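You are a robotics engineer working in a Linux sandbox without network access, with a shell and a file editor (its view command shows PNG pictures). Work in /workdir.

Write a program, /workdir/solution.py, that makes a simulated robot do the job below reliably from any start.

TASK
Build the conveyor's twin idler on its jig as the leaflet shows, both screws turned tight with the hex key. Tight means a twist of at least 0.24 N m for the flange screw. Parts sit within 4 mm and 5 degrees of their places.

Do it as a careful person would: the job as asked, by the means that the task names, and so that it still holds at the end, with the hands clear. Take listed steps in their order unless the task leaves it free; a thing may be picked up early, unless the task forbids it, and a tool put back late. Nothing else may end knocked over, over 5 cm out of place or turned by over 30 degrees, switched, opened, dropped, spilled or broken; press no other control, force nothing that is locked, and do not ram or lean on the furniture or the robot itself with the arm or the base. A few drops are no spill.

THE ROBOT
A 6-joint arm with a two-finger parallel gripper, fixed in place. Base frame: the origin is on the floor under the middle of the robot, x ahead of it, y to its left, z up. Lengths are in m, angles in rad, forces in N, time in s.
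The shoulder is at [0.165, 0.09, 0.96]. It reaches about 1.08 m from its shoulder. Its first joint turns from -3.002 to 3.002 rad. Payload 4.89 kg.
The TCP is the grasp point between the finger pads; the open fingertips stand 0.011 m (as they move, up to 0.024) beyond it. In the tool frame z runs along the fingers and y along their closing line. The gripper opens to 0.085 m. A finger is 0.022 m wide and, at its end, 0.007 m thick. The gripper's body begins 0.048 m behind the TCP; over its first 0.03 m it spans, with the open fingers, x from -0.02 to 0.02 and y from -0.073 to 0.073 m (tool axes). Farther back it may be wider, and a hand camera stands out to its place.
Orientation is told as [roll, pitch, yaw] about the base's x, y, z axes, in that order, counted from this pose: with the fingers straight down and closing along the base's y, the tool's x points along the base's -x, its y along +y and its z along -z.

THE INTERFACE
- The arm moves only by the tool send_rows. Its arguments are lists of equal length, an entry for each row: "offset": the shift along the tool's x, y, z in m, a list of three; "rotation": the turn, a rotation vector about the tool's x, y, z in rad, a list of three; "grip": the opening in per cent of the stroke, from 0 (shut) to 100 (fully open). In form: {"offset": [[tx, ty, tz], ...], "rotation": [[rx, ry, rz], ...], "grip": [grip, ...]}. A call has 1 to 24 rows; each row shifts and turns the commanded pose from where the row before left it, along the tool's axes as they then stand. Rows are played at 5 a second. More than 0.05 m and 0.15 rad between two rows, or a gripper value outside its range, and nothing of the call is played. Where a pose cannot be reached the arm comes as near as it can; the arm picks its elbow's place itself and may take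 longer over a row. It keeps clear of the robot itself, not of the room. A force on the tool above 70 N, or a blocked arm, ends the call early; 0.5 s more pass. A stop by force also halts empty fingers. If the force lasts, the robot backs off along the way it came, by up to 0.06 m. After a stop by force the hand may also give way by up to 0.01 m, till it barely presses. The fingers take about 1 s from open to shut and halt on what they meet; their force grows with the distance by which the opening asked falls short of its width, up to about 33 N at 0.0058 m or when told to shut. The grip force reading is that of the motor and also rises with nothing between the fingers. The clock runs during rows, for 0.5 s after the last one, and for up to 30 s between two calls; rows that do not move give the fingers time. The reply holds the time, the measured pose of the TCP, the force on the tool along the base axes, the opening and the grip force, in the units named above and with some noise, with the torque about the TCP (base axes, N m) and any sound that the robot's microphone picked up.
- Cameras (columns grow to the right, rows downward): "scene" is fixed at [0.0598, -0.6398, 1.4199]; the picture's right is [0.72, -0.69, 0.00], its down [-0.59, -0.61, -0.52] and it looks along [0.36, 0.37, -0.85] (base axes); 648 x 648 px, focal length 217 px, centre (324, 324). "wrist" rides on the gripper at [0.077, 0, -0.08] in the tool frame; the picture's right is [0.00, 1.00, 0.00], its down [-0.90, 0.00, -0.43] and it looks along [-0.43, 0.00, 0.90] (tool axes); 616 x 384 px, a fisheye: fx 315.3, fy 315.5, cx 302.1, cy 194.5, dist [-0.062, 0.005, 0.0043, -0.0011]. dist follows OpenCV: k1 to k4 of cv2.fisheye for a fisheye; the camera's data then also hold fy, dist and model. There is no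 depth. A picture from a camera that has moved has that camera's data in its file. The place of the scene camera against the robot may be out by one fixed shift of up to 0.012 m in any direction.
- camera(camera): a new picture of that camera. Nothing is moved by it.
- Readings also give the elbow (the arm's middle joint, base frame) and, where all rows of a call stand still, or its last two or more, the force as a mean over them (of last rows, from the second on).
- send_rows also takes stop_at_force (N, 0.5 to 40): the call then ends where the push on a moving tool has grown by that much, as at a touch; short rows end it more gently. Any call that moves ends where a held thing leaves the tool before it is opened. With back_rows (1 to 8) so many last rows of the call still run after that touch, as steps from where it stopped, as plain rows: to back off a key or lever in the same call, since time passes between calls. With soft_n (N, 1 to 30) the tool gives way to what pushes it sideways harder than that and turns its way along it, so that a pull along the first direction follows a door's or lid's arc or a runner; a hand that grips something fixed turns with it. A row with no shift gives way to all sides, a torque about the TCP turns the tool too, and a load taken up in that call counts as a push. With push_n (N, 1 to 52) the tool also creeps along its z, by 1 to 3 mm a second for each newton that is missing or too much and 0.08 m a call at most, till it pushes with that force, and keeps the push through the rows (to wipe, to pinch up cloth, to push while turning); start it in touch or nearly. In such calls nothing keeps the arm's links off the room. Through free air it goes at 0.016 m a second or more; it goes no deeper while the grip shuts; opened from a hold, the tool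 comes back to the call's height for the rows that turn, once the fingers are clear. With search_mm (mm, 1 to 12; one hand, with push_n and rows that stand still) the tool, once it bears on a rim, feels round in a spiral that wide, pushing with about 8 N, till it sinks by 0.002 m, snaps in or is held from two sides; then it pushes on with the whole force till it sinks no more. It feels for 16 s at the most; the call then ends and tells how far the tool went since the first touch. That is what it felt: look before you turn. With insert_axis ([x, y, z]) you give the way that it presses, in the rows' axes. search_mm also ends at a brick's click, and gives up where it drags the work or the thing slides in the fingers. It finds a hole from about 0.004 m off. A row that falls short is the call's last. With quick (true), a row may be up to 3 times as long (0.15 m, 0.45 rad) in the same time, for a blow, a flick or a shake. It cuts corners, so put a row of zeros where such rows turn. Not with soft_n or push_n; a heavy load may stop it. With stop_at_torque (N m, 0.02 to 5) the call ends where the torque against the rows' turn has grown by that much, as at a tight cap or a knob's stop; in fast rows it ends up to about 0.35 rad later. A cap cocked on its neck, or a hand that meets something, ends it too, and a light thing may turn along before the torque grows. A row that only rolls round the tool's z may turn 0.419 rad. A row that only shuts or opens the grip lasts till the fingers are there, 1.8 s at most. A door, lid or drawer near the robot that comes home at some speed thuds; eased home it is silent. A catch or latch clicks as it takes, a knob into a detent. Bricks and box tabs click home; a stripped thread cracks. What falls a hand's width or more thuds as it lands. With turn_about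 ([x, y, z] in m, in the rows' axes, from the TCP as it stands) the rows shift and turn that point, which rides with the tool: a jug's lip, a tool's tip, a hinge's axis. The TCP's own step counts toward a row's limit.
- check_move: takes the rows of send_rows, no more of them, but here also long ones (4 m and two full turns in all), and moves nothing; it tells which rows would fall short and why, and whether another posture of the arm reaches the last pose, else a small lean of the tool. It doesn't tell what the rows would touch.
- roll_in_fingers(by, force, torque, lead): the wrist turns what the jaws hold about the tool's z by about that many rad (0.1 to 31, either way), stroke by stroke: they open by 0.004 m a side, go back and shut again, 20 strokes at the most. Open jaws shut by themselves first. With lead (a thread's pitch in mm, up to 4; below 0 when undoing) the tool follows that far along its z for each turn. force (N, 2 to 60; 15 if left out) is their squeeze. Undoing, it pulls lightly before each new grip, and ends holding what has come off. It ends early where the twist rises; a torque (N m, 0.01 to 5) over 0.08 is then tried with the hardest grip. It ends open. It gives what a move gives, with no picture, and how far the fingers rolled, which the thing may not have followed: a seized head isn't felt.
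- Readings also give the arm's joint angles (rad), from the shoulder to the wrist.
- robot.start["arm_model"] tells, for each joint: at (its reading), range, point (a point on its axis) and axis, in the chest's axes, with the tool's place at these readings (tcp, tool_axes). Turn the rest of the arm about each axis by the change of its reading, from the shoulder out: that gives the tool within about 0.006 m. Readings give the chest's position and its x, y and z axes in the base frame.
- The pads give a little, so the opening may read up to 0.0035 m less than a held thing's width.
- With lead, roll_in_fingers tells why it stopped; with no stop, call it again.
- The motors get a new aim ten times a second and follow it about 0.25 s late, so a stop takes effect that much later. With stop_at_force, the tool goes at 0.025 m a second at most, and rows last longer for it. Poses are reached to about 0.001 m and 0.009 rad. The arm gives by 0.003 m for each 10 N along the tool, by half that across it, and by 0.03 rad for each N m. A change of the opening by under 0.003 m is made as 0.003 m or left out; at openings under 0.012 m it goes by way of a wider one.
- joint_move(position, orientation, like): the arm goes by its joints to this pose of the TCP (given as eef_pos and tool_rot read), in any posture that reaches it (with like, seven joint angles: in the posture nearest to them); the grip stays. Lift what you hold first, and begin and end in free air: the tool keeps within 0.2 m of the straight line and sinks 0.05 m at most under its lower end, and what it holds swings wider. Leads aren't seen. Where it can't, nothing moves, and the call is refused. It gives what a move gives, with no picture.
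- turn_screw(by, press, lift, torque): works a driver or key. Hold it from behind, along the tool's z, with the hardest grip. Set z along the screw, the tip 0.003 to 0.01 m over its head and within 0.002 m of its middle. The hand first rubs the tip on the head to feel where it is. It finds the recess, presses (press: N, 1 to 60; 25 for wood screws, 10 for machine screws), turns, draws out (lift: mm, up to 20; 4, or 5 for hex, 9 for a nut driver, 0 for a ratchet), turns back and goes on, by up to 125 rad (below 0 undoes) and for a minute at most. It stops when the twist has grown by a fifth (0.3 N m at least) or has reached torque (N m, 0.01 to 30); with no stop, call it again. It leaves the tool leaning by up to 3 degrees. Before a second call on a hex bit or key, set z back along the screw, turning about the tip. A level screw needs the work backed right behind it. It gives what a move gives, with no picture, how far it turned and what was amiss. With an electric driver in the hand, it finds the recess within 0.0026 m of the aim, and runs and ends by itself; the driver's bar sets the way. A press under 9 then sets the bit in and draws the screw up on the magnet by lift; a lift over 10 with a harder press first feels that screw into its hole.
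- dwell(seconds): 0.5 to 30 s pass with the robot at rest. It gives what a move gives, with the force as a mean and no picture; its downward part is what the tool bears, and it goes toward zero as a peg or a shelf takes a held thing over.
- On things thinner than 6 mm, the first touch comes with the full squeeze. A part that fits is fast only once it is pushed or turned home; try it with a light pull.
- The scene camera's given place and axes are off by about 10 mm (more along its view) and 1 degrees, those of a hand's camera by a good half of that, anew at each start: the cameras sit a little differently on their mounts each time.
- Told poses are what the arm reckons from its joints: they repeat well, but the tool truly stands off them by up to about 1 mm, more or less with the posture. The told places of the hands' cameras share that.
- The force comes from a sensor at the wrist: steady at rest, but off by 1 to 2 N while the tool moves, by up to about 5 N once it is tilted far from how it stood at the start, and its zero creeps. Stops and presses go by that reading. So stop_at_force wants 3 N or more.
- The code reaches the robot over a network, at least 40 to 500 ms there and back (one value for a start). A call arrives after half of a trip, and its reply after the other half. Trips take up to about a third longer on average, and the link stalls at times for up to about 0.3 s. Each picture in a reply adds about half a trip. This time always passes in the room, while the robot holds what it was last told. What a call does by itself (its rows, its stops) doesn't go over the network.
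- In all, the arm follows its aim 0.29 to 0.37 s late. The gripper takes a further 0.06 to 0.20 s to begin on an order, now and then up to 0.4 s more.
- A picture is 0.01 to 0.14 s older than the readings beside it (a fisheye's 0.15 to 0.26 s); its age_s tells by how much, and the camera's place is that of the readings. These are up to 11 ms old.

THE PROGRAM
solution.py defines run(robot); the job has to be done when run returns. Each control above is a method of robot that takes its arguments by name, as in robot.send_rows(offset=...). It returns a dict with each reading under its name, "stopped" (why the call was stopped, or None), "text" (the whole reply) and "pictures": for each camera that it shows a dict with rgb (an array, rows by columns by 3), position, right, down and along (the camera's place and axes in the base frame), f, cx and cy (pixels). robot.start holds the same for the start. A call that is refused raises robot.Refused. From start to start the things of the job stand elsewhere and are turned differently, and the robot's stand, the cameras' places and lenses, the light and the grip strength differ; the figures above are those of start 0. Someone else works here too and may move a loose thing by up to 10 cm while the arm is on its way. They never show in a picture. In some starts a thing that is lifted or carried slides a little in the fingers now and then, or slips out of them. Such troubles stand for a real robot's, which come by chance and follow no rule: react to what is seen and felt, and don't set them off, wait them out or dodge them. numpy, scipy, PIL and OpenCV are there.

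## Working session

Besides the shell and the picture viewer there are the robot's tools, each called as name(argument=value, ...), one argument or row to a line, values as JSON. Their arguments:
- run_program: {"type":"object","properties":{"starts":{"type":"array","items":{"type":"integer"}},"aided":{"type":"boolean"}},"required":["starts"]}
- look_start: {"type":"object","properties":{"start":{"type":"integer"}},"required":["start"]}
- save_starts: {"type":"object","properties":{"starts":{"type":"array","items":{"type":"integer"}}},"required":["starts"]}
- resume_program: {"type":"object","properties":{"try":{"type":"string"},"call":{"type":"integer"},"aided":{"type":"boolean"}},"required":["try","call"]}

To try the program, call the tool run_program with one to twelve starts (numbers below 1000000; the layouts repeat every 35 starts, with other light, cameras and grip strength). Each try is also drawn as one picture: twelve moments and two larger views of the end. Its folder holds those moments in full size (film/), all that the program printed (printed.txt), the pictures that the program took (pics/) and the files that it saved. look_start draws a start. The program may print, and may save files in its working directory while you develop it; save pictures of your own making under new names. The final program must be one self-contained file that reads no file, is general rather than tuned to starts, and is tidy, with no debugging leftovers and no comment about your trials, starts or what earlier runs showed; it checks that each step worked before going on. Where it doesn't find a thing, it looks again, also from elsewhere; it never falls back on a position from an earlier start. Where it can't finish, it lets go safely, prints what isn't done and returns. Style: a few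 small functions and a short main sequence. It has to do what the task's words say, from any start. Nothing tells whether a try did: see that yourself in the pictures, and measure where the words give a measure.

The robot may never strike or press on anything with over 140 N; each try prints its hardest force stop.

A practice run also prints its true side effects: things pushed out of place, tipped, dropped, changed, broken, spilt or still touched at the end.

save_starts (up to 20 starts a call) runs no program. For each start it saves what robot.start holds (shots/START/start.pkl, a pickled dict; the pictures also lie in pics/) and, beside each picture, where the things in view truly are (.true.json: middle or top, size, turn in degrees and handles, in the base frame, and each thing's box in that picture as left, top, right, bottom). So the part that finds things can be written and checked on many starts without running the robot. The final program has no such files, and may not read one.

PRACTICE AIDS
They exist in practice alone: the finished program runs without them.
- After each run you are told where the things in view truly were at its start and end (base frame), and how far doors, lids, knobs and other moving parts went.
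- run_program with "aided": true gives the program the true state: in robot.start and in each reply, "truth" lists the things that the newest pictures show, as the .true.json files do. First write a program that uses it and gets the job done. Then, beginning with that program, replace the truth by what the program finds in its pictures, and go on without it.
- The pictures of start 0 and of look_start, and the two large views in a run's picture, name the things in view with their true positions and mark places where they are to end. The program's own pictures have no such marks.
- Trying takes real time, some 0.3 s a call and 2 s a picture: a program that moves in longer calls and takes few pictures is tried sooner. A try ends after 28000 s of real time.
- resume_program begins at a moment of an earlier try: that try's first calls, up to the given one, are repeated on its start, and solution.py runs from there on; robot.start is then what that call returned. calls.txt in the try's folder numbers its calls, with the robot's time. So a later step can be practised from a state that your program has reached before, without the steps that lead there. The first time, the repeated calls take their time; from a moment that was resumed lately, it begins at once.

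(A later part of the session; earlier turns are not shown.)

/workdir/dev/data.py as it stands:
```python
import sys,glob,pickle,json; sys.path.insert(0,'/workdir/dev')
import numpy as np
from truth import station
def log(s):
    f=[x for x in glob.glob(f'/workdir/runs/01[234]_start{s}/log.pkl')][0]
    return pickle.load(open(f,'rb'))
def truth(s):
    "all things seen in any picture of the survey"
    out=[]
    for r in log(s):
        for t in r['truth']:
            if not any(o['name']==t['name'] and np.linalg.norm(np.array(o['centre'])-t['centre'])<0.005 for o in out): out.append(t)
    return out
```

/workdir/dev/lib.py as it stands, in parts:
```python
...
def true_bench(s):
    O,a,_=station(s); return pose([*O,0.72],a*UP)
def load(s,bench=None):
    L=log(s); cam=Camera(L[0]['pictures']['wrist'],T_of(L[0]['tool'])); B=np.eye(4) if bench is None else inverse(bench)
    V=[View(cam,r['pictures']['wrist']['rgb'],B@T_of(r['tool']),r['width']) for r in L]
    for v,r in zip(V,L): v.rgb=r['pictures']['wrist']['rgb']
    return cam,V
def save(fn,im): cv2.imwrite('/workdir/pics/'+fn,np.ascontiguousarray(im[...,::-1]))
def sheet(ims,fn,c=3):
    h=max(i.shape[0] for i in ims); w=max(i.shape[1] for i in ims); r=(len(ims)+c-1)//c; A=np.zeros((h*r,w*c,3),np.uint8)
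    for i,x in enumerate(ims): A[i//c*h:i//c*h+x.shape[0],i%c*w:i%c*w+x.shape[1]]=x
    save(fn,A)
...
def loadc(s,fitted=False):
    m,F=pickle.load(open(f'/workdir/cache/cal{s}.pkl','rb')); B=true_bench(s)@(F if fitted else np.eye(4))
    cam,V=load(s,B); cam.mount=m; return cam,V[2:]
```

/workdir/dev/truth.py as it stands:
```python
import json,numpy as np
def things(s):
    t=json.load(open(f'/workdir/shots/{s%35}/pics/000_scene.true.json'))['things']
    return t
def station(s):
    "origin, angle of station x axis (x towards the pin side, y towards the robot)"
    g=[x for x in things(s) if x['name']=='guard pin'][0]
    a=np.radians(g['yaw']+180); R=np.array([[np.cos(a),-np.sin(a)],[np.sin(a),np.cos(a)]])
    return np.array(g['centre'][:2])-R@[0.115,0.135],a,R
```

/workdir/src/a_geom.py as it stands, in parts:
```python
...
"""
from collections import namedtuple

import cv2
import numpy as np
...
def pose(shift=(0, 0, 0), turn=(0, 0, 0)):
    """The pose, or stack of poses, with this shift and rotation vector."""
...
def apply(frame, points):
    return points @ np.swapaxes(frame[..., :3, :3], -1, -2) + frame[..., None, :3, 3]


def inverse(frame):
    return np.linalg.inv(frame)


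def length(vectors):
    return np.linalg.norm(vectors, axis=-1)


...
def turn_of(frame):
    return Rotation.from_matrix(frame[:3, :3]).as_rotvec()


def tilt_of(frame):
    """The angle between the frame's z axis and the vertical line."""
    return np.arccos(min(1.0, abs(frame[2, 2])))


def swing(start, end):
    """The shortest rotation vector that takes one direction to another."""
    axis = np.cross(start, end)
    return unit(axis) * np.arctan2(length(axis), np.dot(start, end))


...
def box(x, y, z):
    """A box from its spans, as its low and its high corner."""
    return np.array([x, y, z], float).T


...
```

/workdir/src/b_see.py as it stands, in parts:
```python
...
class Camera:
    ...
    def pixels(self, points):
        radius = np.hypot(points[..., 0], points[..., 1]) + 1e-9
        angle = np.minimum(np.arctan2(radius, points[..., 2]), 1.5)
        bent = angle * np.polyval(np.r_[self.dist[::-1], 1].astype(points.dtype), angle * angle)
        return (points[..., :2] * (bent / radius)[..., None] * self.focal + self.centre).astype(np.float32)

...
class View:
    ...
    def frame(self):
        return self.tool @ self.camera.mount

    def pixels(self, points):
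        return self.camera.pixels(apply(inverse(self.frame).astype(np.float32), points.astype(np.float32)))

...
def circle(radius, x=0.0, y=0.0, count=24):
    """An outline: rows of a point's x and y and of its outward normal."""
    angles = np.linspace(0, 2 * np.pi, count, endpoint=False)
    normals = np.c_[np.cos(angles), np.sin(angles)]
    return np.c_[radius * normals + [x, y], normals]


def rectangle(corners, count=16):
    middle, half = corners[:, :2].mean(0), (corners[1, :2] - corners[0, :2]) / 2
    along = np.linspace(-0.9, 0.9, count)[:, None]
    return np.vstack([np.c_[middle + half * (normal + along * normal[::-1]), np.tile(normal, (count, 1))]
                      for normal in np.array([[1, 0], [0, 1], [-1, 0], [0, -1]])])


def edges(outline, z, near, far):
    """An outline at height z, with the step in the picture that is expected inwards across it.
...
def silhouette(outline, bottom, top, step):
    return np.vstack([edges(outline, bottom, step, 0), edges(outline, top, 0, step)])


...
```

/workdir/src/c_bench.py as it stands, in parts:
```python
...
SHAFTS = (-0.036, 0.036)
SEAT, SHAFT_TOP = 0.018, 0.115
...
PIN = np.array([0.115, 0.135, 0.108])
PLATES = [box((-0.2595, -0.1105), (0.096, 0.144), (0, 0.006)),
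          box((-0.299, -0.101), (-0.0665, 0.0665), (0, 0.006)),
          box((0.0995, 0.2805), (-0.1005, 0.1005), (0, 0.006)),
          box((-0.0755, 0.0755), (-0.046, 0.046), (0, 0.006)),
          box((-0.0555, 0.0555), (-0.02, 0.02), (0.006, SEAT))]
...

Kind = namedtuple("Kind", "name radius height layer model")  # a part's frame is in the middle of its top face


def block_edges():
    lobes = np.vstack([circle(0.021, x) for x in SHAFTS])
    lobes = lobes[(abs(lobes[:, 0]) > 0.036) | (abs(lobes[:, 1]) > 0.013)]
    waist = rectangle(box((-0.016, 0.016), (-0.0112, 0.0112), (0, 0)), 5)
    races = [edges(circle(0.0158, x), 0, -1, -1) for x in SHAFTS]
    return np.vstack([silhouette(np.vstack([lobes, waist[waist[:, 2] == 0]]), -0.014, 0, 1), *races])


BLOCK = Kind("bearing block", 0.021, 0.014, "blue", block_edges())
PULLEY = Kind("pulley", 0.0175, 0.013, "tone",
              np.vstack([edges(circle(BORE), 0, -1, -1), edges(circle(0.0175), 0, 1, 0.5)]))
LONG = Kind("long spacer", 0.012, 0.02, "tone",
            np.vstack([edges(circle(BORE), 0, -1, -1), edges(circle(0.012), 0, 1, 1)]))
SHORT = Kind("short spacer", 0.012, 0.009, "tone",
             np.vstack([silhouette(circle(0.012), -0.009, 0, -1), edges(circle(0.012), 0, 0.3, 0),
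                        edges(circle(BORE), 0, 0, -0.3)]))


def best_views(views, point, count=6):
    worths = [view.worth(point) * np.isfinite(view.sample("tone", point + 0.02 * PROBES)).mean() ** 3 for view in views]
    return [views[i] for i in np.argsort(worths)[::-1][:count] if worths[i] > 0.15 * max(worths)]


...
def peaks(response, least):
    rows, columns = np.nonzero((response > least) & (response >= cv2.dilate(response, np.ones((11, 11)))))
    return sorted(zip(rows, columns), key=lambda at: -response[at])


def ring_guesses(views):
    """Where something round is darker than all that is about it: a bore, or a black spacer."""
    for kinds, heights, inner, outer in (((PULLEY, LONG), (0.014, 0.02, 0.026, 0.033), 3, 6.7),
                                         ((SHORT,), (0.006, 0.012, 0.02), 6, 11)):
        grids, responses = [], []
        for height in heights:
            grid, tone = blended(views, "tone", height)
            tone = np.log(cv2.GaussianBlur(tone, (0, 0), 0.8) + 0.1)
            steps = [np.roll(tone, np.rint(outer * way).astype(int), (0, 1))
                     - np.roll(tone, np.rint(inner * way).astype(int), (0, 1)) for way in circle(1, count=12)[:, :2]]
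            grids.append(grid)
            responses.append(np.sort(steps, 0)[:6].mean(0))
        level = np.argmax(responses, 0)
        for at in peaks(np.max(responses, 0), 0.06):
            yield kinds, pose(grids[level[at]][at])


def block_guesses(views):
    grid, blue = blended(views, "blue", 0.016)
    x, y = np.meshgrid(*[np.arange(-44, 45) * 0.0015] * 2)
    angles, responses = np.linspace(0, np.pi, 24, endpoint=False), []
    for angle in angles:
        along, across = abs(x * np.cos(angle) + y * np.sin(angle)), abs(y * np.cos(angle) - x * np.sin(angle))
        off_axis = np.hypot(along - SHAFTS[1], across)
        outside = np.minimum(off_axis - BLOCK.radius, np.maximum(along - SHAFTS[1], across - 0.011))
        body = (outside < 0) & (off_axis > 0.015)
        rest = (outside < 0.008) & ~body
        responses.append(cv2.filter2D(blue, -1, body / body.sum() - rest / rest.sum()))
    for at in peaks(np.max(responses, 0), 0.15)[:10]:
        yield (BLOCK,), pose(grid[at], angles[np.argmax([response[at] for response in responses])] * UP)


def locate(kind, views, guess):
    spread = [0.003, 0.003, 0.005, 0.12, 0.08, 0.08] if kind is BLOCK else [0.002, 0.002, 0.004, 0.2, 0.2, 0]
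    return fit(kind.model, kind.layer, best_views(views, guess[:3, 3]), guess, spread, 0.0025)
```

View /workdir/start0/pics/000_scene.png

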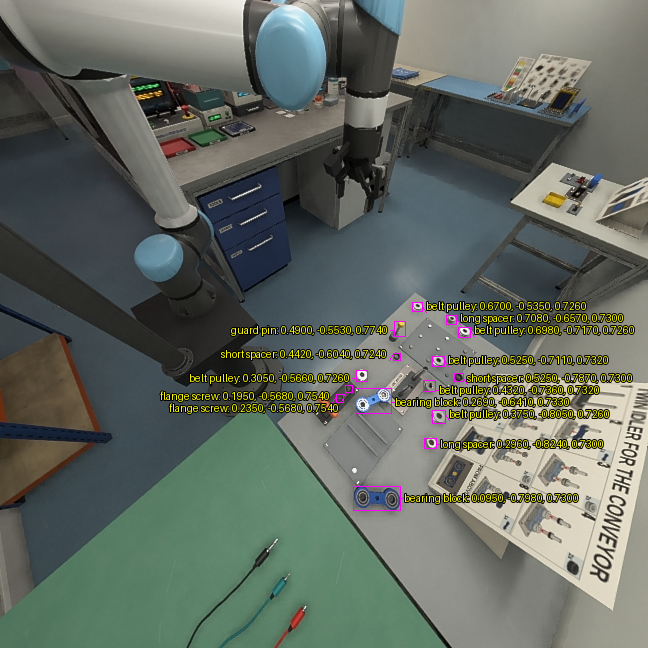

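```bash
cd /workdir; cat dev/t_comp.py; cat > dev/t_v.py <<'E'
from lib import *
s=int(sys.argv[1]); cam,V=load(s)
sheet([V[i].rgb for i in map(int,sys.argv[2:])],'look.png',2)
E
cd dev; python t_v.py 0 0 1 9 13 14 15; python - <<'E'
from data import *
for t in truth(0): print(t)
E
```

```text
from lib import *
Fs=np.array([np.r_[F[:3,3],turn_of(F)] for F in [pickle.load(open(f'/workdir/cache/cal{s}.pkl','rb'))[1] for s in range(35)]])*1000
print(Fs.mean(0).round(1),Fs.std(0).round(1),abs(Fs-Fs.mean(0)).max(0).round(1))
spots=[(-0.036,0,0.115),(0.036,0,0.115),(-0.14,0.12,0.044),(-0.18,0.12,0.044),(0.115,0.135,0.108),(-0.23,0.12,0.036)]
rows=[]
for s in (0,5,13,24,28):
    cam,V=loadc(s); row=[]
    for c in spots:
        g=np.arange(-0.02,0.02,0.0002); X=np.stack([*np.meshgrid(g,-g),np.zeros((len(g),)*2)],-1)+c; A=0;W=1e-9
        for v in V:
            d=unit(v.frame[:3,3]-c); w=np.isfinite(v.sample('tone',X))*d[2]**8; uv=v.pixels(X)
            A=A+cv2.remap(v.rgb,uv,None,cv2.INTER_CUBIC)*w[...,None]; W=W+w
        im=(A/W[...,None]).astype(np.uint8); im[100,::4]=im[::4,100]=(255,0,0); rows.append(im)
sheet(rows,'comp.png',6)
{'name': 'bearing block', 'centre': [0.269, -0.641, 0.733], 'size': [0.115, 0.041, 0.014], 'yaw': -21.0, 'tilt': 0, 'foot_top_z': [0.726, 0.74]}
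{'name': 'belt pulley', 'centre': [0.432, -0.736, 0.732], 'size': [0.035, 0.035, 0.013], 'yaw': -56.0, 'tilt': 20, 'foot_top_z': [0.718, 0.746]}
{'name': 'belt pulley', 'centre': [0.67, -0.535, 0.726], 'size': [0.035, 0.035, 0.013], 'yaw': -56.0, 'tilt': 0, 'foot_top_z': [0.72, 0.733]}
{'name': 'short spacer', 'centre': [0.442, -0.604, 0.724], 'size': [0.025, 0.023, 0.009], 'yaw': 64.0, 'tilt': 0, 'foot_top_z': [0.72, 0.729]}
{'name': 'short spacer', 'centre': [0.525, -0.787, 0.73], 'size': [0.025, 0.023, 0.009], 'yaw': 69.0, 'tilt': 0, 'foot_top_z': [0.726, 0.735]}
{'name': 'belt pulley', 'centre': [0.698, -0.717, 0.726], 'size': [0.035, 0.035, 0.013], 'yaw': -145.0, 'tilt': 0, 'foot_top_z': [0.72, 0.733]}
{'name': 'belt pulley', 'centre': [0.525, -0.711, 0.732], 'size': [0.035, 0.035, 0.013], 'yaw': -81.0, 'tilt': 0, 'foot_top_z': [0.726, 0.739]}
{'name': 'long spacer', 'centre': [0.296, -0.824, 0.73], 'size': [0.025, 0.023, 0.02], 'yaw': -113.0, 'tilt': 0, 'foot_top_z': [0.72, 0.74]}
{'name': 'long spacer', 'centre': [0.708, -0.657, 0.73], 'size': [0.025, 0.023, 0.02], 'yaw': -49.0, 'tilt': 0, 'foot_top_z': [0.72, 0.74]}
{'name': 'belt pulley', 'centre': [0.375, -0.805, 0.726], 'size': [0.035, 0.035, 0.013], 'yaw': -142.0, 'tilt': 0, 'foot_top_z': [0.72, 0.733]}
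{'name': 'belt pulley', 'centre': [0.305, -0.566, 0.726], 'size': [0.035, 0.035, 0.013], 'yaw': 4.0, 'tilt': 0, 'foot_top_z': [0.72, 0.733]}
{'name': 'bearing block', 'centre': [0.095, -0.798, 0.73], 'size': [0.115, 0.041, 0.014], 'yaw': 133.0, 'tilt': 4, 'foot_top_z': [0.719, 0.741]}
{'name': 'guard pin', 'centre': [0.49, -0.553, 0.774], 'size': [0.018, 0.018, 0.108], 'yaw': -180.0, 'tilt': 0, 'foot_top_z': [0.72, 0.828]}
{'name': 'flange screw', 'centre': [0.235, -0.568, 0.754], 'size': [0.021, 0.021, 0.02], 'yaw': -180.0, 'tilt': 0, 'foot_top_z': [0.744, 0.764]}
{'name': 'flange screw', 'centre': [0.195, -0.568, 0.754], 'size': [0.021, 0.021, 0.02], 'yaw': -180.0, 'tilt': 0, 'foot_top_z': [0.744, 0.764]}
{'name': 't-handle hex key', 'centre': [0.145, -0.568, 0.776], 'size': [0.07, 0.016, 0.105], 'yaw': -90.0, 'tilt': 0, 'foot_top_z': [0.724, 0.829]}
{'name': 'leaflet', 'centre': [0.422, -0.967, 0.853], 'size': [0.42, 0.193, 0.265], 'yaw': -179.0, 'tilt': 0, 'foot_top_z': [0.72, 0.985]}
```

View /workdir/pics/look.png

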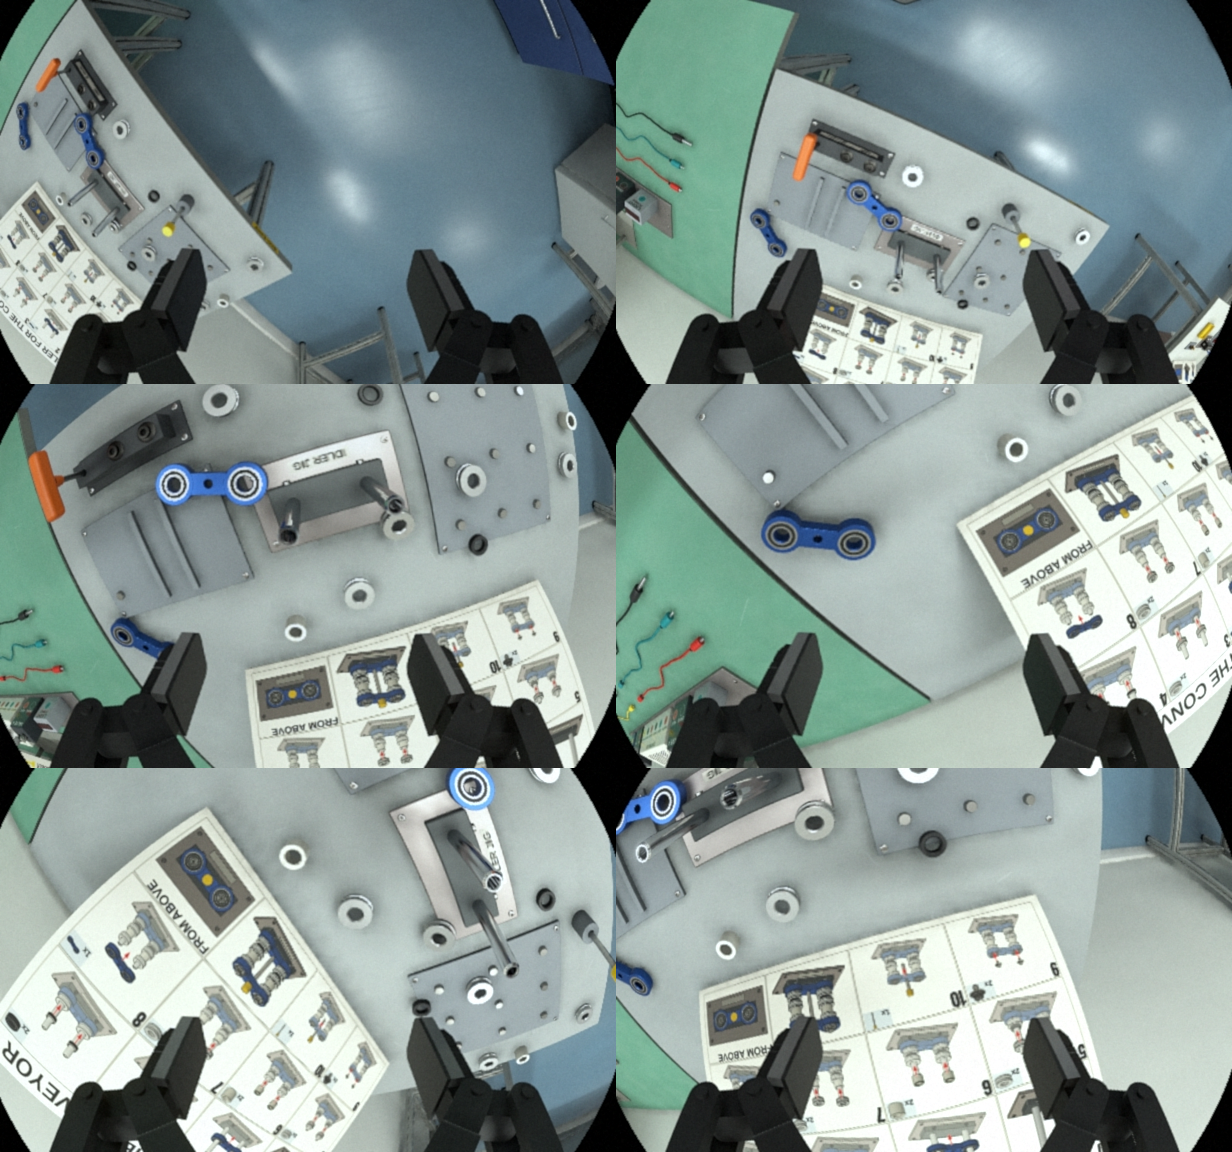

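```bash
cd /workdir; python - <<'E'
import re
s=open('src/c_bench.py').read()
a=s.index('def block_edges'); b=s.index('def best_views')
s=s[:a]+'''def block_edges():
    lobes = np.vstack([circle(0.0208, x) for x in SHAFTS])
    lobes = lobes[(abs(lobes[:, 0]) > 0.036) | (abs(lobes[:, 1]) > 0.013)]
    waist = rectangle(box((-0.016, 0.016), (-0.0112, 0.0112), (0, 0)), 5)
    races = [edges(circle(0.0164, x), 0, -1, -1) for x in SHAFTS]
    return np.vstack([silhouette(np.vstack([lobes, waist[waist[:, 2] == 0]]), -0.0125, -0.0005, 1), *races])


def white_ring_edges(bore, rim, far_step):
    return np.vstack([edges(circle(bore), 0, -1, 0), edges(circle(bore), -0.0015, 0, -1),
                      edges(circle(rim), -0.001, 1, far_step)])


BLOCK = Kind("bearing block", 0.021, 0.014, "blue", block_edges())
PULLEY = Kind("pulley", 0.0175, 0.013, "tone",
              np.vstack([white_ring_edges(0.0081, 0.0166, 0.5), edges(circle(0.0166), -0.011, 0.4, 0)]))
LONG = Kind("long spacer", 0.012, 0.02, "tone", white_ring_edges(0.0075, 0.0119, 1))
SHORT = Kind("short spacer", 0.012, 0.009, "tone",
             np.vstack([silhouette(circle(0.0121), -0.008, -0.0005, -1), edges(circle(0.007), -0.0075, 0, 0.7)]))


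'''+s[b:]
open('src/c_bench.py','w').write(s)
E
cat > dev/t_flat.py <<'E'
from lib import *
NAME={'bearing block':BLOCK,'belt pulley':PULLEY,'long spacer':LONG,'short spacer':SHORT}
out=[]
for s in range(int(sys.argv[1]),35,2):
    cam,V=loadc(s); B=inverse(true_bench(s))
    for t in truth(s):
        if t['name'] not in NAME: continue
        k=NAME[t['name']]; c=apply(B,np.array([t['centre']]))[0]; yaw=np.radians(t['yaw'])-station(s)[1]
        g=pose(c+UP*k.height/2+RANDOM.normal(0,0.001,3),yaw*UP); W=best_views(V,c)
        F,sc=locate(k,V,g)
        G,sg=fit(k.model,k.layer,W,g,[0.002,0.002,0.003,0,0,0.05*(k is BLOCK)])
        mid=lambda F:(F[:3,3]-F[:3,2]*k.height/2-c)*1000
        out.append([list(NAME).index(t['name']),s,t['tilt'],np.degrees(tilt_of(F)),sc,sg,*mid(F),*mid(G),*c])
np.save(f'/workdir/cache/flat{sys.argv[1]}.npy',out)
E
cat > dev/t_flat2.py <<'E'
import numpy as np
np.set_printoptions(suppress=True,linewidth=170,precision=2)
A=np.vstack([np.load(f'/workdir/cache/flat{i}.npy') for i in (0,1)])
for k in range(4):
    a=A[A[:,0]==k]; f=a[a[:,2]<2]; t=a[a[:,2]>=2]
    print(k,'flat n',len(f),'tilt',np.percentile(f[:,3],[50,90,100]),'gain',np.percentile(f[:,4]-f[:,5],[50,90,99,100]).round(3),'score',f[:,4].min().round(2),'err',f[:,9:12].mean(0),f[:,9:12].std(0),abs(f[:,9:12]).max(0))
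    print('  tilted (true,est,gain%):',' '.join(f'{x[2]:.0f}/{x[3]:.0f}/{100*(x[4]-x[5]):.0f}' for x in t[np.argsort(t[:,2])]))
    if len(t): print('  err',t[:,6:9].mean(0),abs(t[:,6:9]).max(0))
E
cd dev; export OMP_NUM_THREADS=1 OPENBLAS_NUM_THREADS=1; (python t_flat.py 0 & python t_flat.py 1; wait); python t_flat2.py
```

```text
0 flat n 30 tilt [1.05 2.27 2.8 ] gain [0. 0. 0. 0.] score 0.71 err [ 0.01 -0.1   0.46] [0.53 0.5  0.6 ] [1.67 1.47 1.81]
  tilted (true,est,gain%): 2/3/1 3/3/3 3/4/7 3/4/3 3/3/3 3/4/2 3/3/4 4/4/5 4/3/3 4/4/3 4/5/9 4/4/2 4/3/3 4/4/4 4/4/4 4/3/2 4/4/5 4/3/4 4/4/4 5/5/4 5/4/1 5/5/6 5/4/2 5/5/12 5/4/3 5/5/11 6/5/5 7/7/9 7/8/12 7/6/9 8/8/14 9/8/3 9/9/25 9/9/3 10/10/24 10/10/23 11/10/3 12/12/6 12/11/7 22/20/17
  err [-0.11 -0.26  0.17] [1.09 1.26 1.79]
1 flat n 180 tilt [ 2.93  5.18 14.67] gain [0.   0.01 0.02 0.04] score 0.53 err [ 0.06 -0.02  0.95] [0.52 0.52 0.64] [1.58 1.54 2.67]
  tilted (true,est,gain%): 7/12/5 7/8/1 8/8/1 9/13/5 10/11/4 10/13/14 11/11/5 12/14/13 12/12/16 13/14/18 13/13/14 13/14/2 13/13/5 14/16/3 14/16/18 14/14/9 14/17/8 15/17/6 17/17/20 17/18/15 18/17/9 18/17/9 18/19/19 19/22/17 19/17/7 19/18/8 20/19/21 20/25/14 20/21/19 20/19/9
  err [-0.07 -0.05  0.24] [1.21 1.5  1.86]
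2 flat n 62 tilt [2.66 3.74 6.92] gain [0.   0.   0.01 0.01] score 0.65 err [0.01 0.03 0.47] [0.52 0.51 0.43] [1.57 1.69 1.52]
  tilted (true,est,gain%): 18/16/8 18/16/9 22/20/28 23/20/23 23/20/23 23/20/22 26/24/21 29/25/25
  err [ 0.26 -0.03  0.53] [0.97 1.41 2.35]
3 flat n 59 tilt [ 4.19  9.35 35.27] gain [-0.    0.    0.01  0.01] score 0.56 err [ 0.03 -0.18  0.67] [0.47 0.54 0.57] [1.46 1.7  1.75]
  tilted (true,est,gain%): 16/16/-2 18/15/5 21/11/1 21/17/4 22/18/5 23/20/6 24/21/8 24/22/8 25/22/10 26/23/7 28/26/7
  err [-0.11 -0.26 -0.11] [0.72 1.47 1.32]
```

```bash
cd /workdir/dev; cat > t_leaf.py <<'E'
from lib import *
ims=[]
for s,ids in ((0,(0,1,14)),(5,(1,13,16))):
    m,F=pickle.load(open(f'/workdir/cache/cal{s}.pkl','rb')); cam,V=load(s,true_bench(s)); cam.mount=m
    t=[t for t in truth(s) if t['name']=='leaflet'][0]
    L=inverse(true_bench(s))@pose([*t['centre'][:2],0.72],np.radians(t['yaw']+180)*UP)
    print(L[:3,3],turn_of(L))
    u=np.linspace(0,1,20)[:,None]
    C=np.array([[-.21,.0965,0],[.21,.0965,0],[.21,-.0375,.265],[-.21,-.0375,.265],[-.21,.0965,0]])
    P=apply(L,np.vstack([a+(b-a)*u for a,b in zip(C,C[1:])]))
    for i in ids:
        im=V[i].rgb.copy()
        for p in V[i].pixels(P): cv2.circle(im,tuple(int(round(x)) for x in p),1,(255,0,0),-1)
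        ims.append(im)
sheet(ims,'look.png',2)
E
python t_leaf.py
```

```text
[ 0.047 -0.279  0.   ] [0.         0.         0.01745329]
[-0.04763456 -0.26380822  0.        ] [0.         0.         0.01745329]
```

View /workdir/pics/look.png

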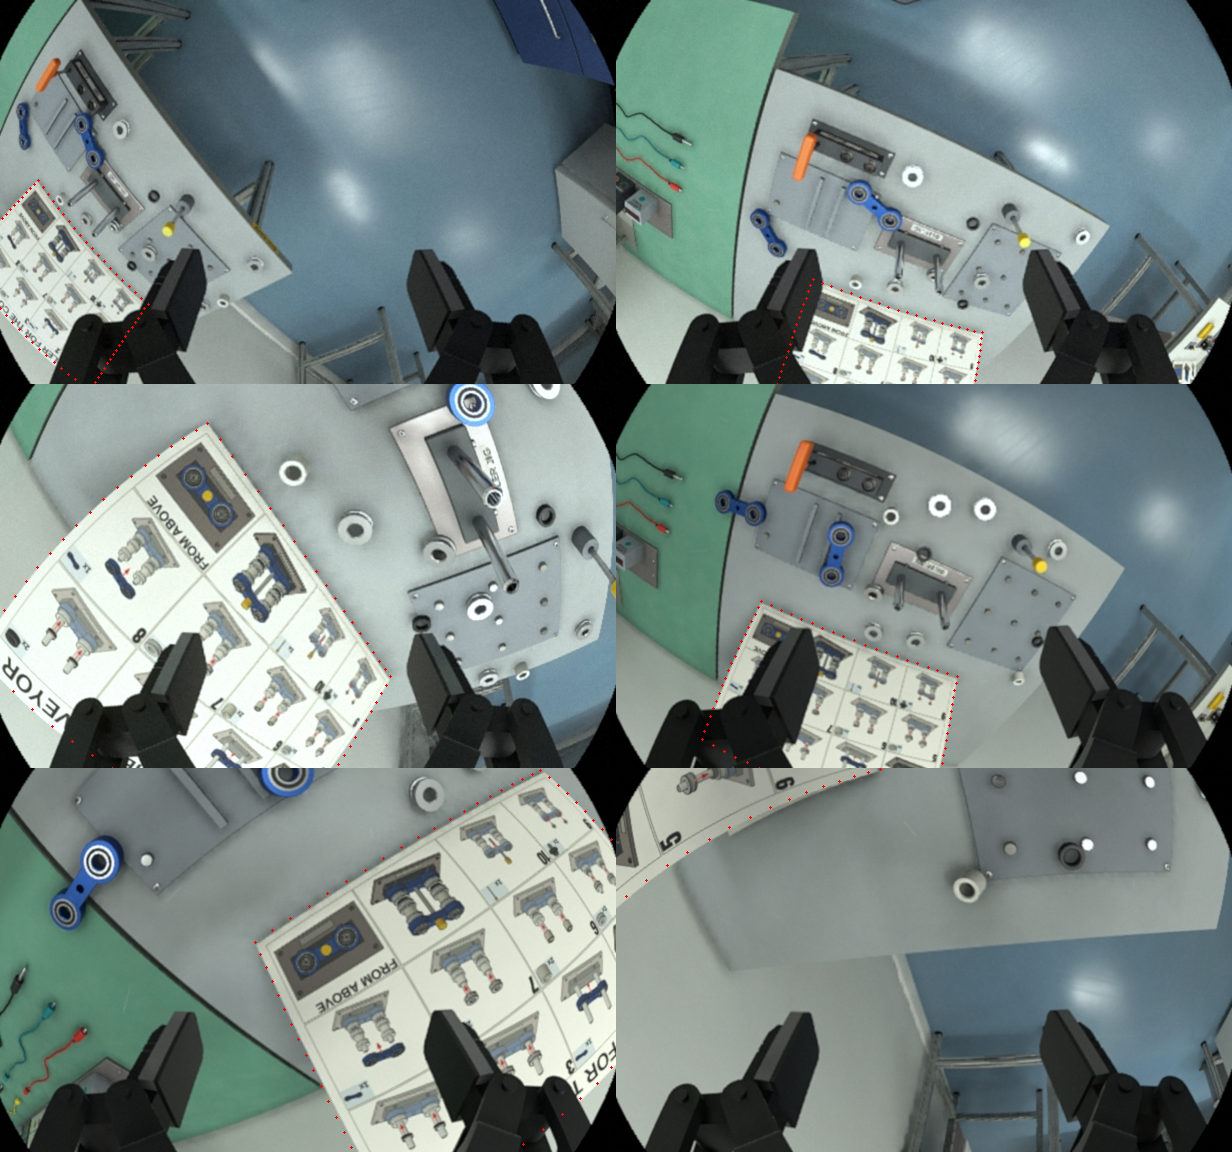

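```bash
cd /workdir; python - <<'E'
s=open('src/c_bench.py').read()
a=s.index('def locate')
s=s[:a]+'''def locate(kind, views, guess):
    """The part of this kind that matches best near the guess. It is taken to lie flat unless it clearly leans."""
    views, spin = best_views(views, guess[:3, 3]), 0.08 * (kind is BLOCK)
    leaning, score = fit(kind.model, kind.layer, views, guess, [0.002, 0.002, 0.004, 0.15, 0.15, spin], 0.0025)
    if score < kind.least:
        return Part(kind, leaning, score)
    level = pose(leaning[:3, 3], swing(leaning[:3, 2], UP)) @ pose(turn=turn_of(leaning))
    level, level_score = fit(kind.model, kind.layer, views, level, [0.001, 0.001, 0.002, 0, 0, spin / 4], 0.0013, 8)
    return Part(kind, level, level_score) if level_score > score - 0.02 else Part(kind, leaning, score)


def locate_leaflet(views):
    """The pose of the middle of the leaflet's foot."""
    outline = rectangle(box((-0.21, 0.21), (-0.2, 0), (0, 0)))
    model = edges(outline[outline[:, 3] >= 0], 0, 1, 1)
    model[:, :6] = apply(CARD, model[:, :6].reshape(-1, 3)).reshape(-1, 6)
    guesses = [pose((x, -0.19, 0)) for x in np.arange(-0.12, 0.13, 0.03)]
    fits = [fit(model, "tone", views, guess, [0.015, 0.02, 0, 0, 0, 0.12], 0.008) for guess in guesses]
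    return max(fits, key=lambda found: found[1])
'''
s=s.replace('''Kind = namedtuple("Kind", "name radius height layer model")  # a part's frame is in the middle of its top face
''','''CARD = pose(turn=(-1.103, 0, 0))  # the slope of the leaflet's face

Kind = namedtuple("Kind", "name radius height layer least model")  # least is the match that counts as seeing one
Part = namedtuple("Part", "kind frame score")  # the frame is in the middle of the top face
''')
s=s.replace('"blue", block_edges()','"blue", 0.45, block_edges()').replace('0.013, "tone",','0.013, "tone", 0.35,').replace('0.02, "tone", white','0.02, "tone", 0.45, white').replace('0.009, "tone",','0.009, "tone", 0.35,')
open('src/c_bench.py','w').write(s)
E
cd dev; cat > t_leaf.py <<'E'
from lib import *
for s in range(int(sys.argv[1]),35,2):
    cam,V=loadc(s)
    t=[t for t in truth(s) if t['name']=='leaflet'][0]
    L=inverse(true_bench(s))@pose([*t['centre'][:2],0.72],np.radians(t['yaw']+180)*UP)@pose((0,0.0965,0))
    t0=time.time(); F,sc=locate_leaflet(V); D=inverse(L)@F
    print(s,f'{sc:.2f}',(D[:2,3]*1000).round(0),round(np.degrees(turn_of(D)[2]),1),round(time.time()-t0,1),end=' | ')
E
export OMP_NUM_THREADS=1 OPENBLAS_NUM_THREADS=1; (python t_leaf.py 0 > /tmp/a & python t_leaf.py 1 >/tmp/b; wait); cat /tmp/a /tmp/b
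```

```text
0 0.62 [ 0. -3.] -0.5 1.2 | 2 0.59 [-0. -4.] 0.4 1.2 | 4 0.69 [ 2. -2.] -0.3 1.2 | 6 0.65 [ 0. -5.] -0.5 1.2 | 8 0.62 [-0. -5.] 0.5 1.2 | 10 0.64 [-1. -4.] -0.0 1.2 | 12 0.63 [-1. -3.] 0.3 1.2 | 14 0.64 [ 1. -4.] -0.5 1.2 | 16 0.63 [-2. -4.] 0.3 1.2 | 18 0.63 [ 0. -3.] 0.5 1.2 | 20 0.61 [ 0. -4.] 0.1 1.2 | 22 0.62 [-0. -5.] 0.3 1.2 | 24 0.66 [-1. -4.] 0.4 1.2 | 26 0.63 [ 0. -4.] -0.1 1.2 | 28 0.67 [ 1. -4.] -0.3 1.2 | 30 0.64 [ 1. -5.] -0.1 1.2 | 32 0.61 [ 2. -4.] -0.4 1.2 | 34 0.64 [ 1. -3.] -0.1 1.2 | 1 0.64 [-1. -3.] -0.0 1.2 | 3 0.64 [-1. -4.] 0.4 1.2 | 5 0.64 [ 1. -4.] -0.3 1.2 | 7 0.67 [-0. -4.] 0.3 1.2 | 9 0.67 [ 0. -4.] -0.1 1.2 | 11 0.63 [-0. -4.] 0.4 1.2 | 13 0.67 [ 0. -3.] -0.6 1.2 | 15 0.63 [ 0. -4.] -0.5 1.2 | 17 0.62 [ 1. -4.] -0.3 1.1 | 19 0.65 [ 1. -3.] -0.4 1.2 | 21 0.60 [ 2. -5.] -0.3 1.2 | 23 0.65 [ 1. -4.] -0.2 1.1 | 25 0.64 [-1. -4.] 0.3 1.1 | 27 0.63 [ 1. -5.] 0.0 1.2 | 29 0.66 [-0. -4.] -0.1 1.2 | 31 0.67 [-0. -4.] 0.1 1.2 | 33 0.63 [-1. -4.] -0.1 1.2 | 
```

```bash
cd /workdir; python - <<'E'
s=open('src/a_geom.py').read()
s+='''

Solid = namedtuple("Solid", "frame corners rounding", defaults=[0.0])  # a box, widened by `rounding` in x and y


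def cylinder(x, y, radius, z, frame=np.eye(4)):
    return Solid(frame, box((x, x), (y, y), z), radius)


def distance(solid, points):
    """How far the points are outside the solid; below zero inside it."""
    local = (points - solid.frame[:3, 3]) @ solid.frame[:3, :3]
    x, y, z = np.moveaxis(np.maximum(solid.corners[0] - local, local - solid.corners[1]), -1, 0)
    across = np.hypot(np.maximum(x, 0), np.maximum(y, 0)) + np.minimum(np.maximum(x, y), 0)
    return np.maximum(across - solid.rounding, z)


def are_clear(points, radii, solids):
    """Whether balls with these middles and radii all keep out of the solids."""
    middle = points.mean(0)
    extent = (length(points - middle) + radii).max()
    return all(distance(solid, middle) > extent or (distance(solid, points) > radii).all() for solid in solids)
'''
open('src/a_geom.py','w').write(s)
s=open('src/c_bench.py').read()
s=s.replace('''CARD = pose(''','''FIXTURES = [Solid(np.eye(4), corners) for corners in [
    box((-2, 2), (-2, 2), (-1, 0)), *PLATES, box((-0.246, -0.124), (0.108, 0.132), (0, 0.036)),
    *[box((x, x + 0.006), (-0.055, 0.055), (0, 0.014)) for x in (-0.211, -0.171)]]]
FIXTURES += [cylinder(x, y, 0.005, (0, 0.013)) for x in (0.13, 0.19, 0.25) for y in (-0.07, 0, 0.07)]
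FIXTURES += [cylinder(-0.277, -0.034, 0.005, (0, 0.013)), cylinder(*PIN[:2], 0.014, (0, 0.025))]
FIXTURES += [cylinder(x, 0, 0.007, (0, SHAFT_TOP)) for x in SHAFTS]
CARD = pose(''')
s+='''

def solids_of(part):
    kind = part.kind
    if kind is BLOCK:
        return [Solid(part.frame, box(SHAFTS, (-0.011, 0.011), (-kind.height, 0))),
                *[cylinder(x, 0, kind.radius, (-kind.height, 0), part.frame) for x in SHAFTS]]
    return [cylinder(0, 0, kind.radius, (-kind.height, 0), part.frame)]


def middle_of(part):
    return part.frame[:3, 3] - part.frame[:3, 2] * part.kind.height / 2


def leaflet_solids(foot):
    return [Solid(foot @ CARD, box((-0.215, 0.215), (-0.305, 0.03), (-0.14, 0.008)))]


def find_parts(views, wanted, known):
    """The best matches for the wanted kinds of part that lie in no known solid and not in each other."""
    def is_free(point, radius):
        return are_clear(point[None], radius, known + [solid for part in parts for solid in solids_of(part)])

    parts, wanted = [], list(wanted)
    for guesses in (block_guesses, ring_guesses):
        found = [locate(kind, views, guess) for kind, guess in guesses(views)
                 if kind in wanted and is_free(guess[:3, 3], 0.0)]
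        for part in sorted(found, key=lambda part: -part.score):
            if part.kind in wanted and part.score > part.kind.least and is_free(middle_of(part), 0.002):
                parts.append(part)
                wanted.remove(part.kind)
    return parts
'''
s=s.replace('''        for at in peaks(np.max(responses, 0), 0.06):
            yield kinds, pose(grids[level[at]][at])''','''        for at in peaks(np.max(responses, 0), 0.06)[:count]:
            yield from ((kind, pose(grids[level[at]][at])) for kind in kinds)''')
s=s.replace('''for kinds, heights, inner, outer in (((PULLEY, LONG), (0.014, 0.02, 0.026, 0.033), 3, 6.7),
                                         ((SHORT,), (0.006, 0.012, 0.02), 6, 11)):''','''for kinds, heights, inner, outer, count in (((PULLEY, LONG), (0.014, 0.02, 0.026, 0.033), 3, 6.7, 40),
                                                ((SHORT,), (0.006, 0.012, 0.02), 6, 11, 12)):''')
s=s.replace("yield (BLOCK,), pose","yield BLOCK, pose")
s=s.replace('''Kind = namedtuple("Kind", "name radius height layer least model")  # least is the match that counts as seeing one
Part = namedtuple("Part", "kind frame score")  # the frame is in the middle of the top face
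''','''

@dataclass(eq=False)
class Kind:
    name: str
    radius: float
    height: float
    layer: str  # the layer of a view in which it shows best
    least: float  # the match that counts as seeing one
    model: np.ndarray


@dataclass(eq=False)
class Part:
    kind: Kind
    frame: np.ndarray  # in the middle of the top face
    score: float = 0.0
''')
open('src/c_bench.py','w').write(s)
s=open('src/a_geom.py').read()
s=s.replace("from collections import namedtuple\n","from collections import namedtuple\nfrom dataclasses import dataclass\n")
open('src/a_geom.py','w').write(s)
E
cd dev; cat > t_find.py <<'E'
from lib import *
NAME={'bearing block':BLOCK,'belt pulley':PULLEY,'long spacer':LONG,'short spacer':SHORT}
for s in range(int(sys.argv[1]),35,2):
    cam,V=loadc(s); t0=time.time(); foot,_=locate_leaflet(V); B=inverse(true_bench(s))
    P=find_parts(V,[BLOCK]*2+[PULLEY]*6+[LONG]*2+[SHORT]*2,FIXTURES+leaflet_solids(foot))
    T=[(NAME[t['name']],apply(B,np.array([t['centre']]))[0],t['tilt']) for t in truth(s) if t['name'] in NAME]
    e=[min([length(middle_of(p)-c) for p in P if p.kind is k]+[1]) for k,c,_ in T]
    print(s,len(P),f'{max(e)*1000:.1f} {min(p.score for p in P):.2f} {time.time()-t0:.0f}s',end=' | ')
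    pickle.dump((foot,[(p.kind.name,p.frame,p.score) for p in P]),open(f'/workdir/cache/parts{s}.pkl','wb'))
E
export OMP_NUM_THREADS=1 OPENBLAS_NUM_THREADS=1; (python t_find.py 0 > /tmp/a & python t_find.py 1 >/tmp/b; wait); cat /tmp/a /tmp/b
```

```text
0 12 200.6 0.42 11s | 2 12 132.6 0.38 10s | 4 12 226.5 0.44 10s | 6 12 2.0 0.57 11s | 8 12 267.4 0.45 11s | 10 12 300.2 0.43 14s | 12 12 1.5 0.64 11s | 14 12 1.8 0.61 14s | 16 12 1.9 0.55 11s | 18 12 123.5 0.41 12s | 20 12 2.1 0.66 13s | 22 12 2.8 0.61 12s | 24 12 1.3 0.66 10s | 26 12 1.8 0.63 12s | 28 12 95.3 0.40 13s | 30 12 1.1 0.61 10s | 32 12 210.4 0.41 10s | 34 12 1.2 0.59 10s | 1 11 79.5 0.67 10s | 3 12 2.0 0.64 10s | 5 11 286.3 0.60 9s | 7 12 233.3 0.42 12s | 9 12 154.0 0.40 13s | 11 12 1.3 0.53 15s | 13 12 1.5 0.61 14s | 15 12 1.4 0.56 14s | 17 12 2.1 0.50 11s | 19 12 117.2 0.43 9s | 21 12 1.7 0.60 9s | 23 12 1.7 0.67 9s | 25 12 1.7 0.62 9s | 27 12 2.0 0.65 11s | 29 12 126.7 0.41 15s | 31 12 1.9 0.57 9s | 33 12 1.9 0.55 10s | 
```

```bash
cd /workdir; sed -i 's/if kind in wanted and is_free(guess\[:3, 3\], 0.0)\]/if kind in wanted and is_free(guess[:3, 3], -0.008)]/' src/c_bench.py; cd dev; sed -i "s/^    print(s,len(P)/    [print('MISS',k.name,c.round(3),t,end=' ') for (k,c,t),x in zip(T,e) if x>0.005]; print(s,len(P)/" t_find.py
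export OMP_NUM_THREADS=1 OPENBLAS_NUM_THREADS=1; (python t_find.py 0 > /tmp/a & python t_find.py 1 >/tmp/b; wait); cat /tmp/a /tmp/b
```

```text
0 12 1.2 0.59 15s | 2 12 1.5 0.53 16s | 4 12 2.4 0.59 16s | 6 12 2.0 0.57 17s | 8 12 2.1 0.65 14s | 10 12 2.6 0.46 14s | 12 12 1.6 0.64 14s | 14 12 1.7 0.61 16s | 16 12 1.9 0.55 12s | 18 12 2.4 0.60 15s | 20 12 2.1 0.66 14s | 22 12 2.8 0.61 12s | 24 12 1.3 0.66 12s | 26 12 1.8 0.63 13s | 28 12 1.1 0.62 14s | 30 12 1.1 0.61 11s | 32 12 1.8 0.56 11s | 34 12 1.3 0.59 12s | 1 12 2.0 0.63 13s | 3 12 1.9 0.64 11s | 5 12 2.0 0.60 14s | 7 12 1.6 0.64 17s | 9 12 1.1 0.63 16s | 11 12 1.4 0.53 15s | 13 12 1.5 0.61 14s | 15 12 1.4 0.56 11s | 17 12 2.1 0.50 11s | 19 12 1.2 0.61 12s | 21 12 1.7 0.60 14s | 23 12 1.7 0.67 12s | 25 12 1.7 0.62 11s | 27 12 2.0 0.65 12s | 29 12 1.3 0.53 11s | 31 12 2.0 0.57 16s | 33 12 1.9 0.55 11s | 
```

```bash
cd /workdir; python - <<'E'
import pickle,numpy as np
for s in (0,7,23):
    d=pickle.load(open(f'shots/{s}/start.pkl','rb'))
    if s==0: print([k for k in d]); print(d['arm_model'])
    print(d['chest position'],d['arm_model']['joints'][0] if 'joints' in d['arm_model'] else '')
print({tuple(np.round(pickle.load(open(f'shots/{s}/start.pkl','rb'))['chest position'],2)) for s in range(35)})
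E
cat dev/x5_body.py; cat runs/015_start18/printed.txt | cut -c1-400 | head -20
```

```text
['stopped', 'text', 'clock', 'eef_pos', 'tool_rot', 'wrist_force', 'torque', 'width', 'gripper_force', 'joint angles', 'elbow', 'chest position', 'chest axes', 'pictures', 'arm_model']
{'at': [-0.86149, 0.03805, 0.0, 1.61443, 1.65283, 1.57062, -0.86149], 'range': [[-2.96706, 2.96706], [-1.65806, 1.95477], [0.0, 0.0], [0.03491, 2.86234], [-1.15192, 4.76475], [-2.96706, 2.96706], [-3.05433, 3.05433]], 'point': [[0.06, 0.0, 0.0], [0.1647, 0.0899, 0.0], [0.1647, 0.0899, 0.0], [0.0759, -0.0077, 0.4247], [0.3303, -0.3042, 0.3927], [0.4267, -0.2214, 0.3927], [0.4919, -0.2973, 0.2927]], 'axis': [[0.0, 0.0, 1.0], [0.7588, 0.6514, 0.0], [0.0, 0.0, 0.0], [0.7588, 0.6514, 0.0], [-0.7588, -0.6514, 0.0], [-0.6514, 0.7588, -0.0003], [0.0003, -0.0001, -1.0]], 'slides': [False, False, False, False, False, False, False], 'tcp': [0.4919, -0.2974, 0.1507], 'tool_axes': [[-1.0, -0.0001, -0.0003], [-0.0001, 1.0, -0.0001], [0.0003, -0.0001, -1.0]]}
[0.0001, 0.0002, 0.96] 
[0.0001, -0.0001, 0.9599] 
[0.0, 0.0, 0.9601] 
{(np.float64(0.0), np.float64(0.0), np.float64(0.96))}
def run(robot):
    a=Arm(robot)
    def chk(p,R):
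        r=robot.check_move(offset=[(a.R.T@(np.array(p)-a.p)).tolist()],rotation=[Rot.from_matrix(a.R.T@R).as_rotvec().tolist()],grip=[100])
        return r
    a.go([0.25,-0.55,0.95],down(-1.0))
    first=True
    for rad,z in ((0.45,0.76),(0.6,0.76),(0.8,0.76),(0.45,0.9),(0.6,0.9),(0.8,0.9),(0.45,1.12),(0.6,1.12)):
        for az in np.radians(np.arange(-85,-125,-4)):
            p=np.array([0.06+rad*np.cos(az),rad*np.sin(az),z]); r=chk(p,down(-1.0))
            if first: print(r); first=False; ok=r['text']
            if 'short' in r['text'] and r['text']!=ok: print(rad,z,round(np.degrees(az)),np.round(arm_joints(p,down(-1.0)),2),r['text'][:170]); break
{'stopped': None, 'text': 'every row is in reach', 'every row is in reach': '', 'truth': [{'name': 'bearing block', 'centre': [0.329, -0.414, 0.727], 'size': [0.115, 0.041, 0.014], 'yaw': -89.0, 'tilt': 0, 'foot_top_z': [0.72, 0.734]}, {'name': 'belt pulley', 'centre': [0.582, -0.393, 0.726], 'size': [0.035, 0.035, 0.013], 'yaw': -121.0, 'tilt': 0, 'foot_top_z': [0.72, 0.733]}, {'name': 'belt pull
0.45 0.76 -93 [-1.93  0.33 -0.93] would fall short: row 1 (row 1: the arm would meet the robot's body; short by 0.011 m and 0.0 rad; no clear posture reaches the last pose from here; it does with the tool
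0.6 0.76 -101 [-1.99  0.49 -0.99] would fall short: row 1 (row 1: the arm would meet the robot's body; short by 0.016 m and 0.0 rad; no clear posture reaches the last pose from here; it does with the tool
0.8 0.76 -117 [-2.21  0.69 -1.21] would fall short: row 1 (row 1: the arm would meet the robot's body; short by 0.273 m and 0.0 rad; another posture of the arm reaches the last pose)
0.45 0.9 -101 [-2.07  0.38 -1.07] would fall short: row 1 (row 1: the arm would meet the robot's body; short by 0.028 m and 0.0 rad; no clear posture reaches the last pose from here; it does with the tool
0.6 0.9 -97 [-1.92  0.52 -0.92] would fall short: row 1 (row 1: the arm would meet the robot's body; short by 0.018 m and 0.0 rad; no clear posture reaches the last pose from here; it does with the tool
0.8 0.9 -113 [-2.14  0.71 -1.14] would fall short: row 1 (row 1: the arm would meet the robot's body; short by 0.214 m and 0.0 rad; another posture of the arm reaches the last pose)
0.45 1.12 -97 [-2.    0.52 -1.  ] would fall short: row 1 (row 1: the arm would meet the robot's body; short by 0.02 m and 0.0 rad; no clear posture reaches the last pose from here; it does with the tool 
0.6 1.12 -101 [-1.99  0.63 -0.99] would fall short: row 1 (row 1: the arm would meet the robot's body; short by 0.007 m and 0.0 rad; no clear posture reaches the last pose from here; it does with the tool
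```

```bash
cd /workdir; cat dev/t_cal.py; cd dev; cat > t_col.py <<'E'
from lib import *
ims=[]
for s in (0,3,12,20,26,31):
    cam,V=load(s); v=V[0]; im=v.rgb.copy()
    Y=np.nan_to_num(v.layers['yellow']); O=np.nan_to_num(v.layers['orange'])
    im[np.isnan(v.layers['tone'])]//=2; im[np.isnan(v.layers['tone'])]+=np.uint8([0,60,0])
    im[Y>0.4]=(255,0,255); im[O>0.4]=(0,255,255); ims.append(im)
sheet(ims,'look.png',2)
E
python t_col.py
```

```text
from lib import *
PL=[box((-0.2595,-0.1105),(0.096,0.144),(0,0.006)),box((-0.299,-0.101),(-0.0665,0.0665),(0,0.006)),box((0.0995,0.2805),(-0.1005,0.1005),(0,0.006)),box((-0.0555,0.0555),(-0.02,0.02),(0.006,0.018)),box((-0.0755,0.0755),(-0.046,0.046),(0,0.006))]
M=np.vstack([silhouette(rectangle(b),b[0,2],b[1,2],-1) for b in PL])
out={}
for s in range(int(sys.argv[1]),35,int(sys.argv[2])):
    cam,V=load(s,true_bench(s)); V=V[2:]; m0=cam.mount.copy(); t=time.time()
    ok=calibrate(cam,V); t1=time.time(); d=inverse(m0)@cam.mount
    F,sc=fit(M,'tone',V,np.eye(4),[0.003,0.003,0.003,0.004,0.004,0.01],0.003)
    print(s,ok,np.round(1000*d[:3,3],1),np.round(1000*turn_of(d),1),'| bench',np.round(1000*F[:3,3],1),np.round(1000*turn_of(F),1),round(sc,2),round(t1-t,1),round(time.time()-t1,1),flush=True)
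    pickle.dump((cam.mount,F),open(f'/workdir/cache/cal{s}.pkl','wb'))
```

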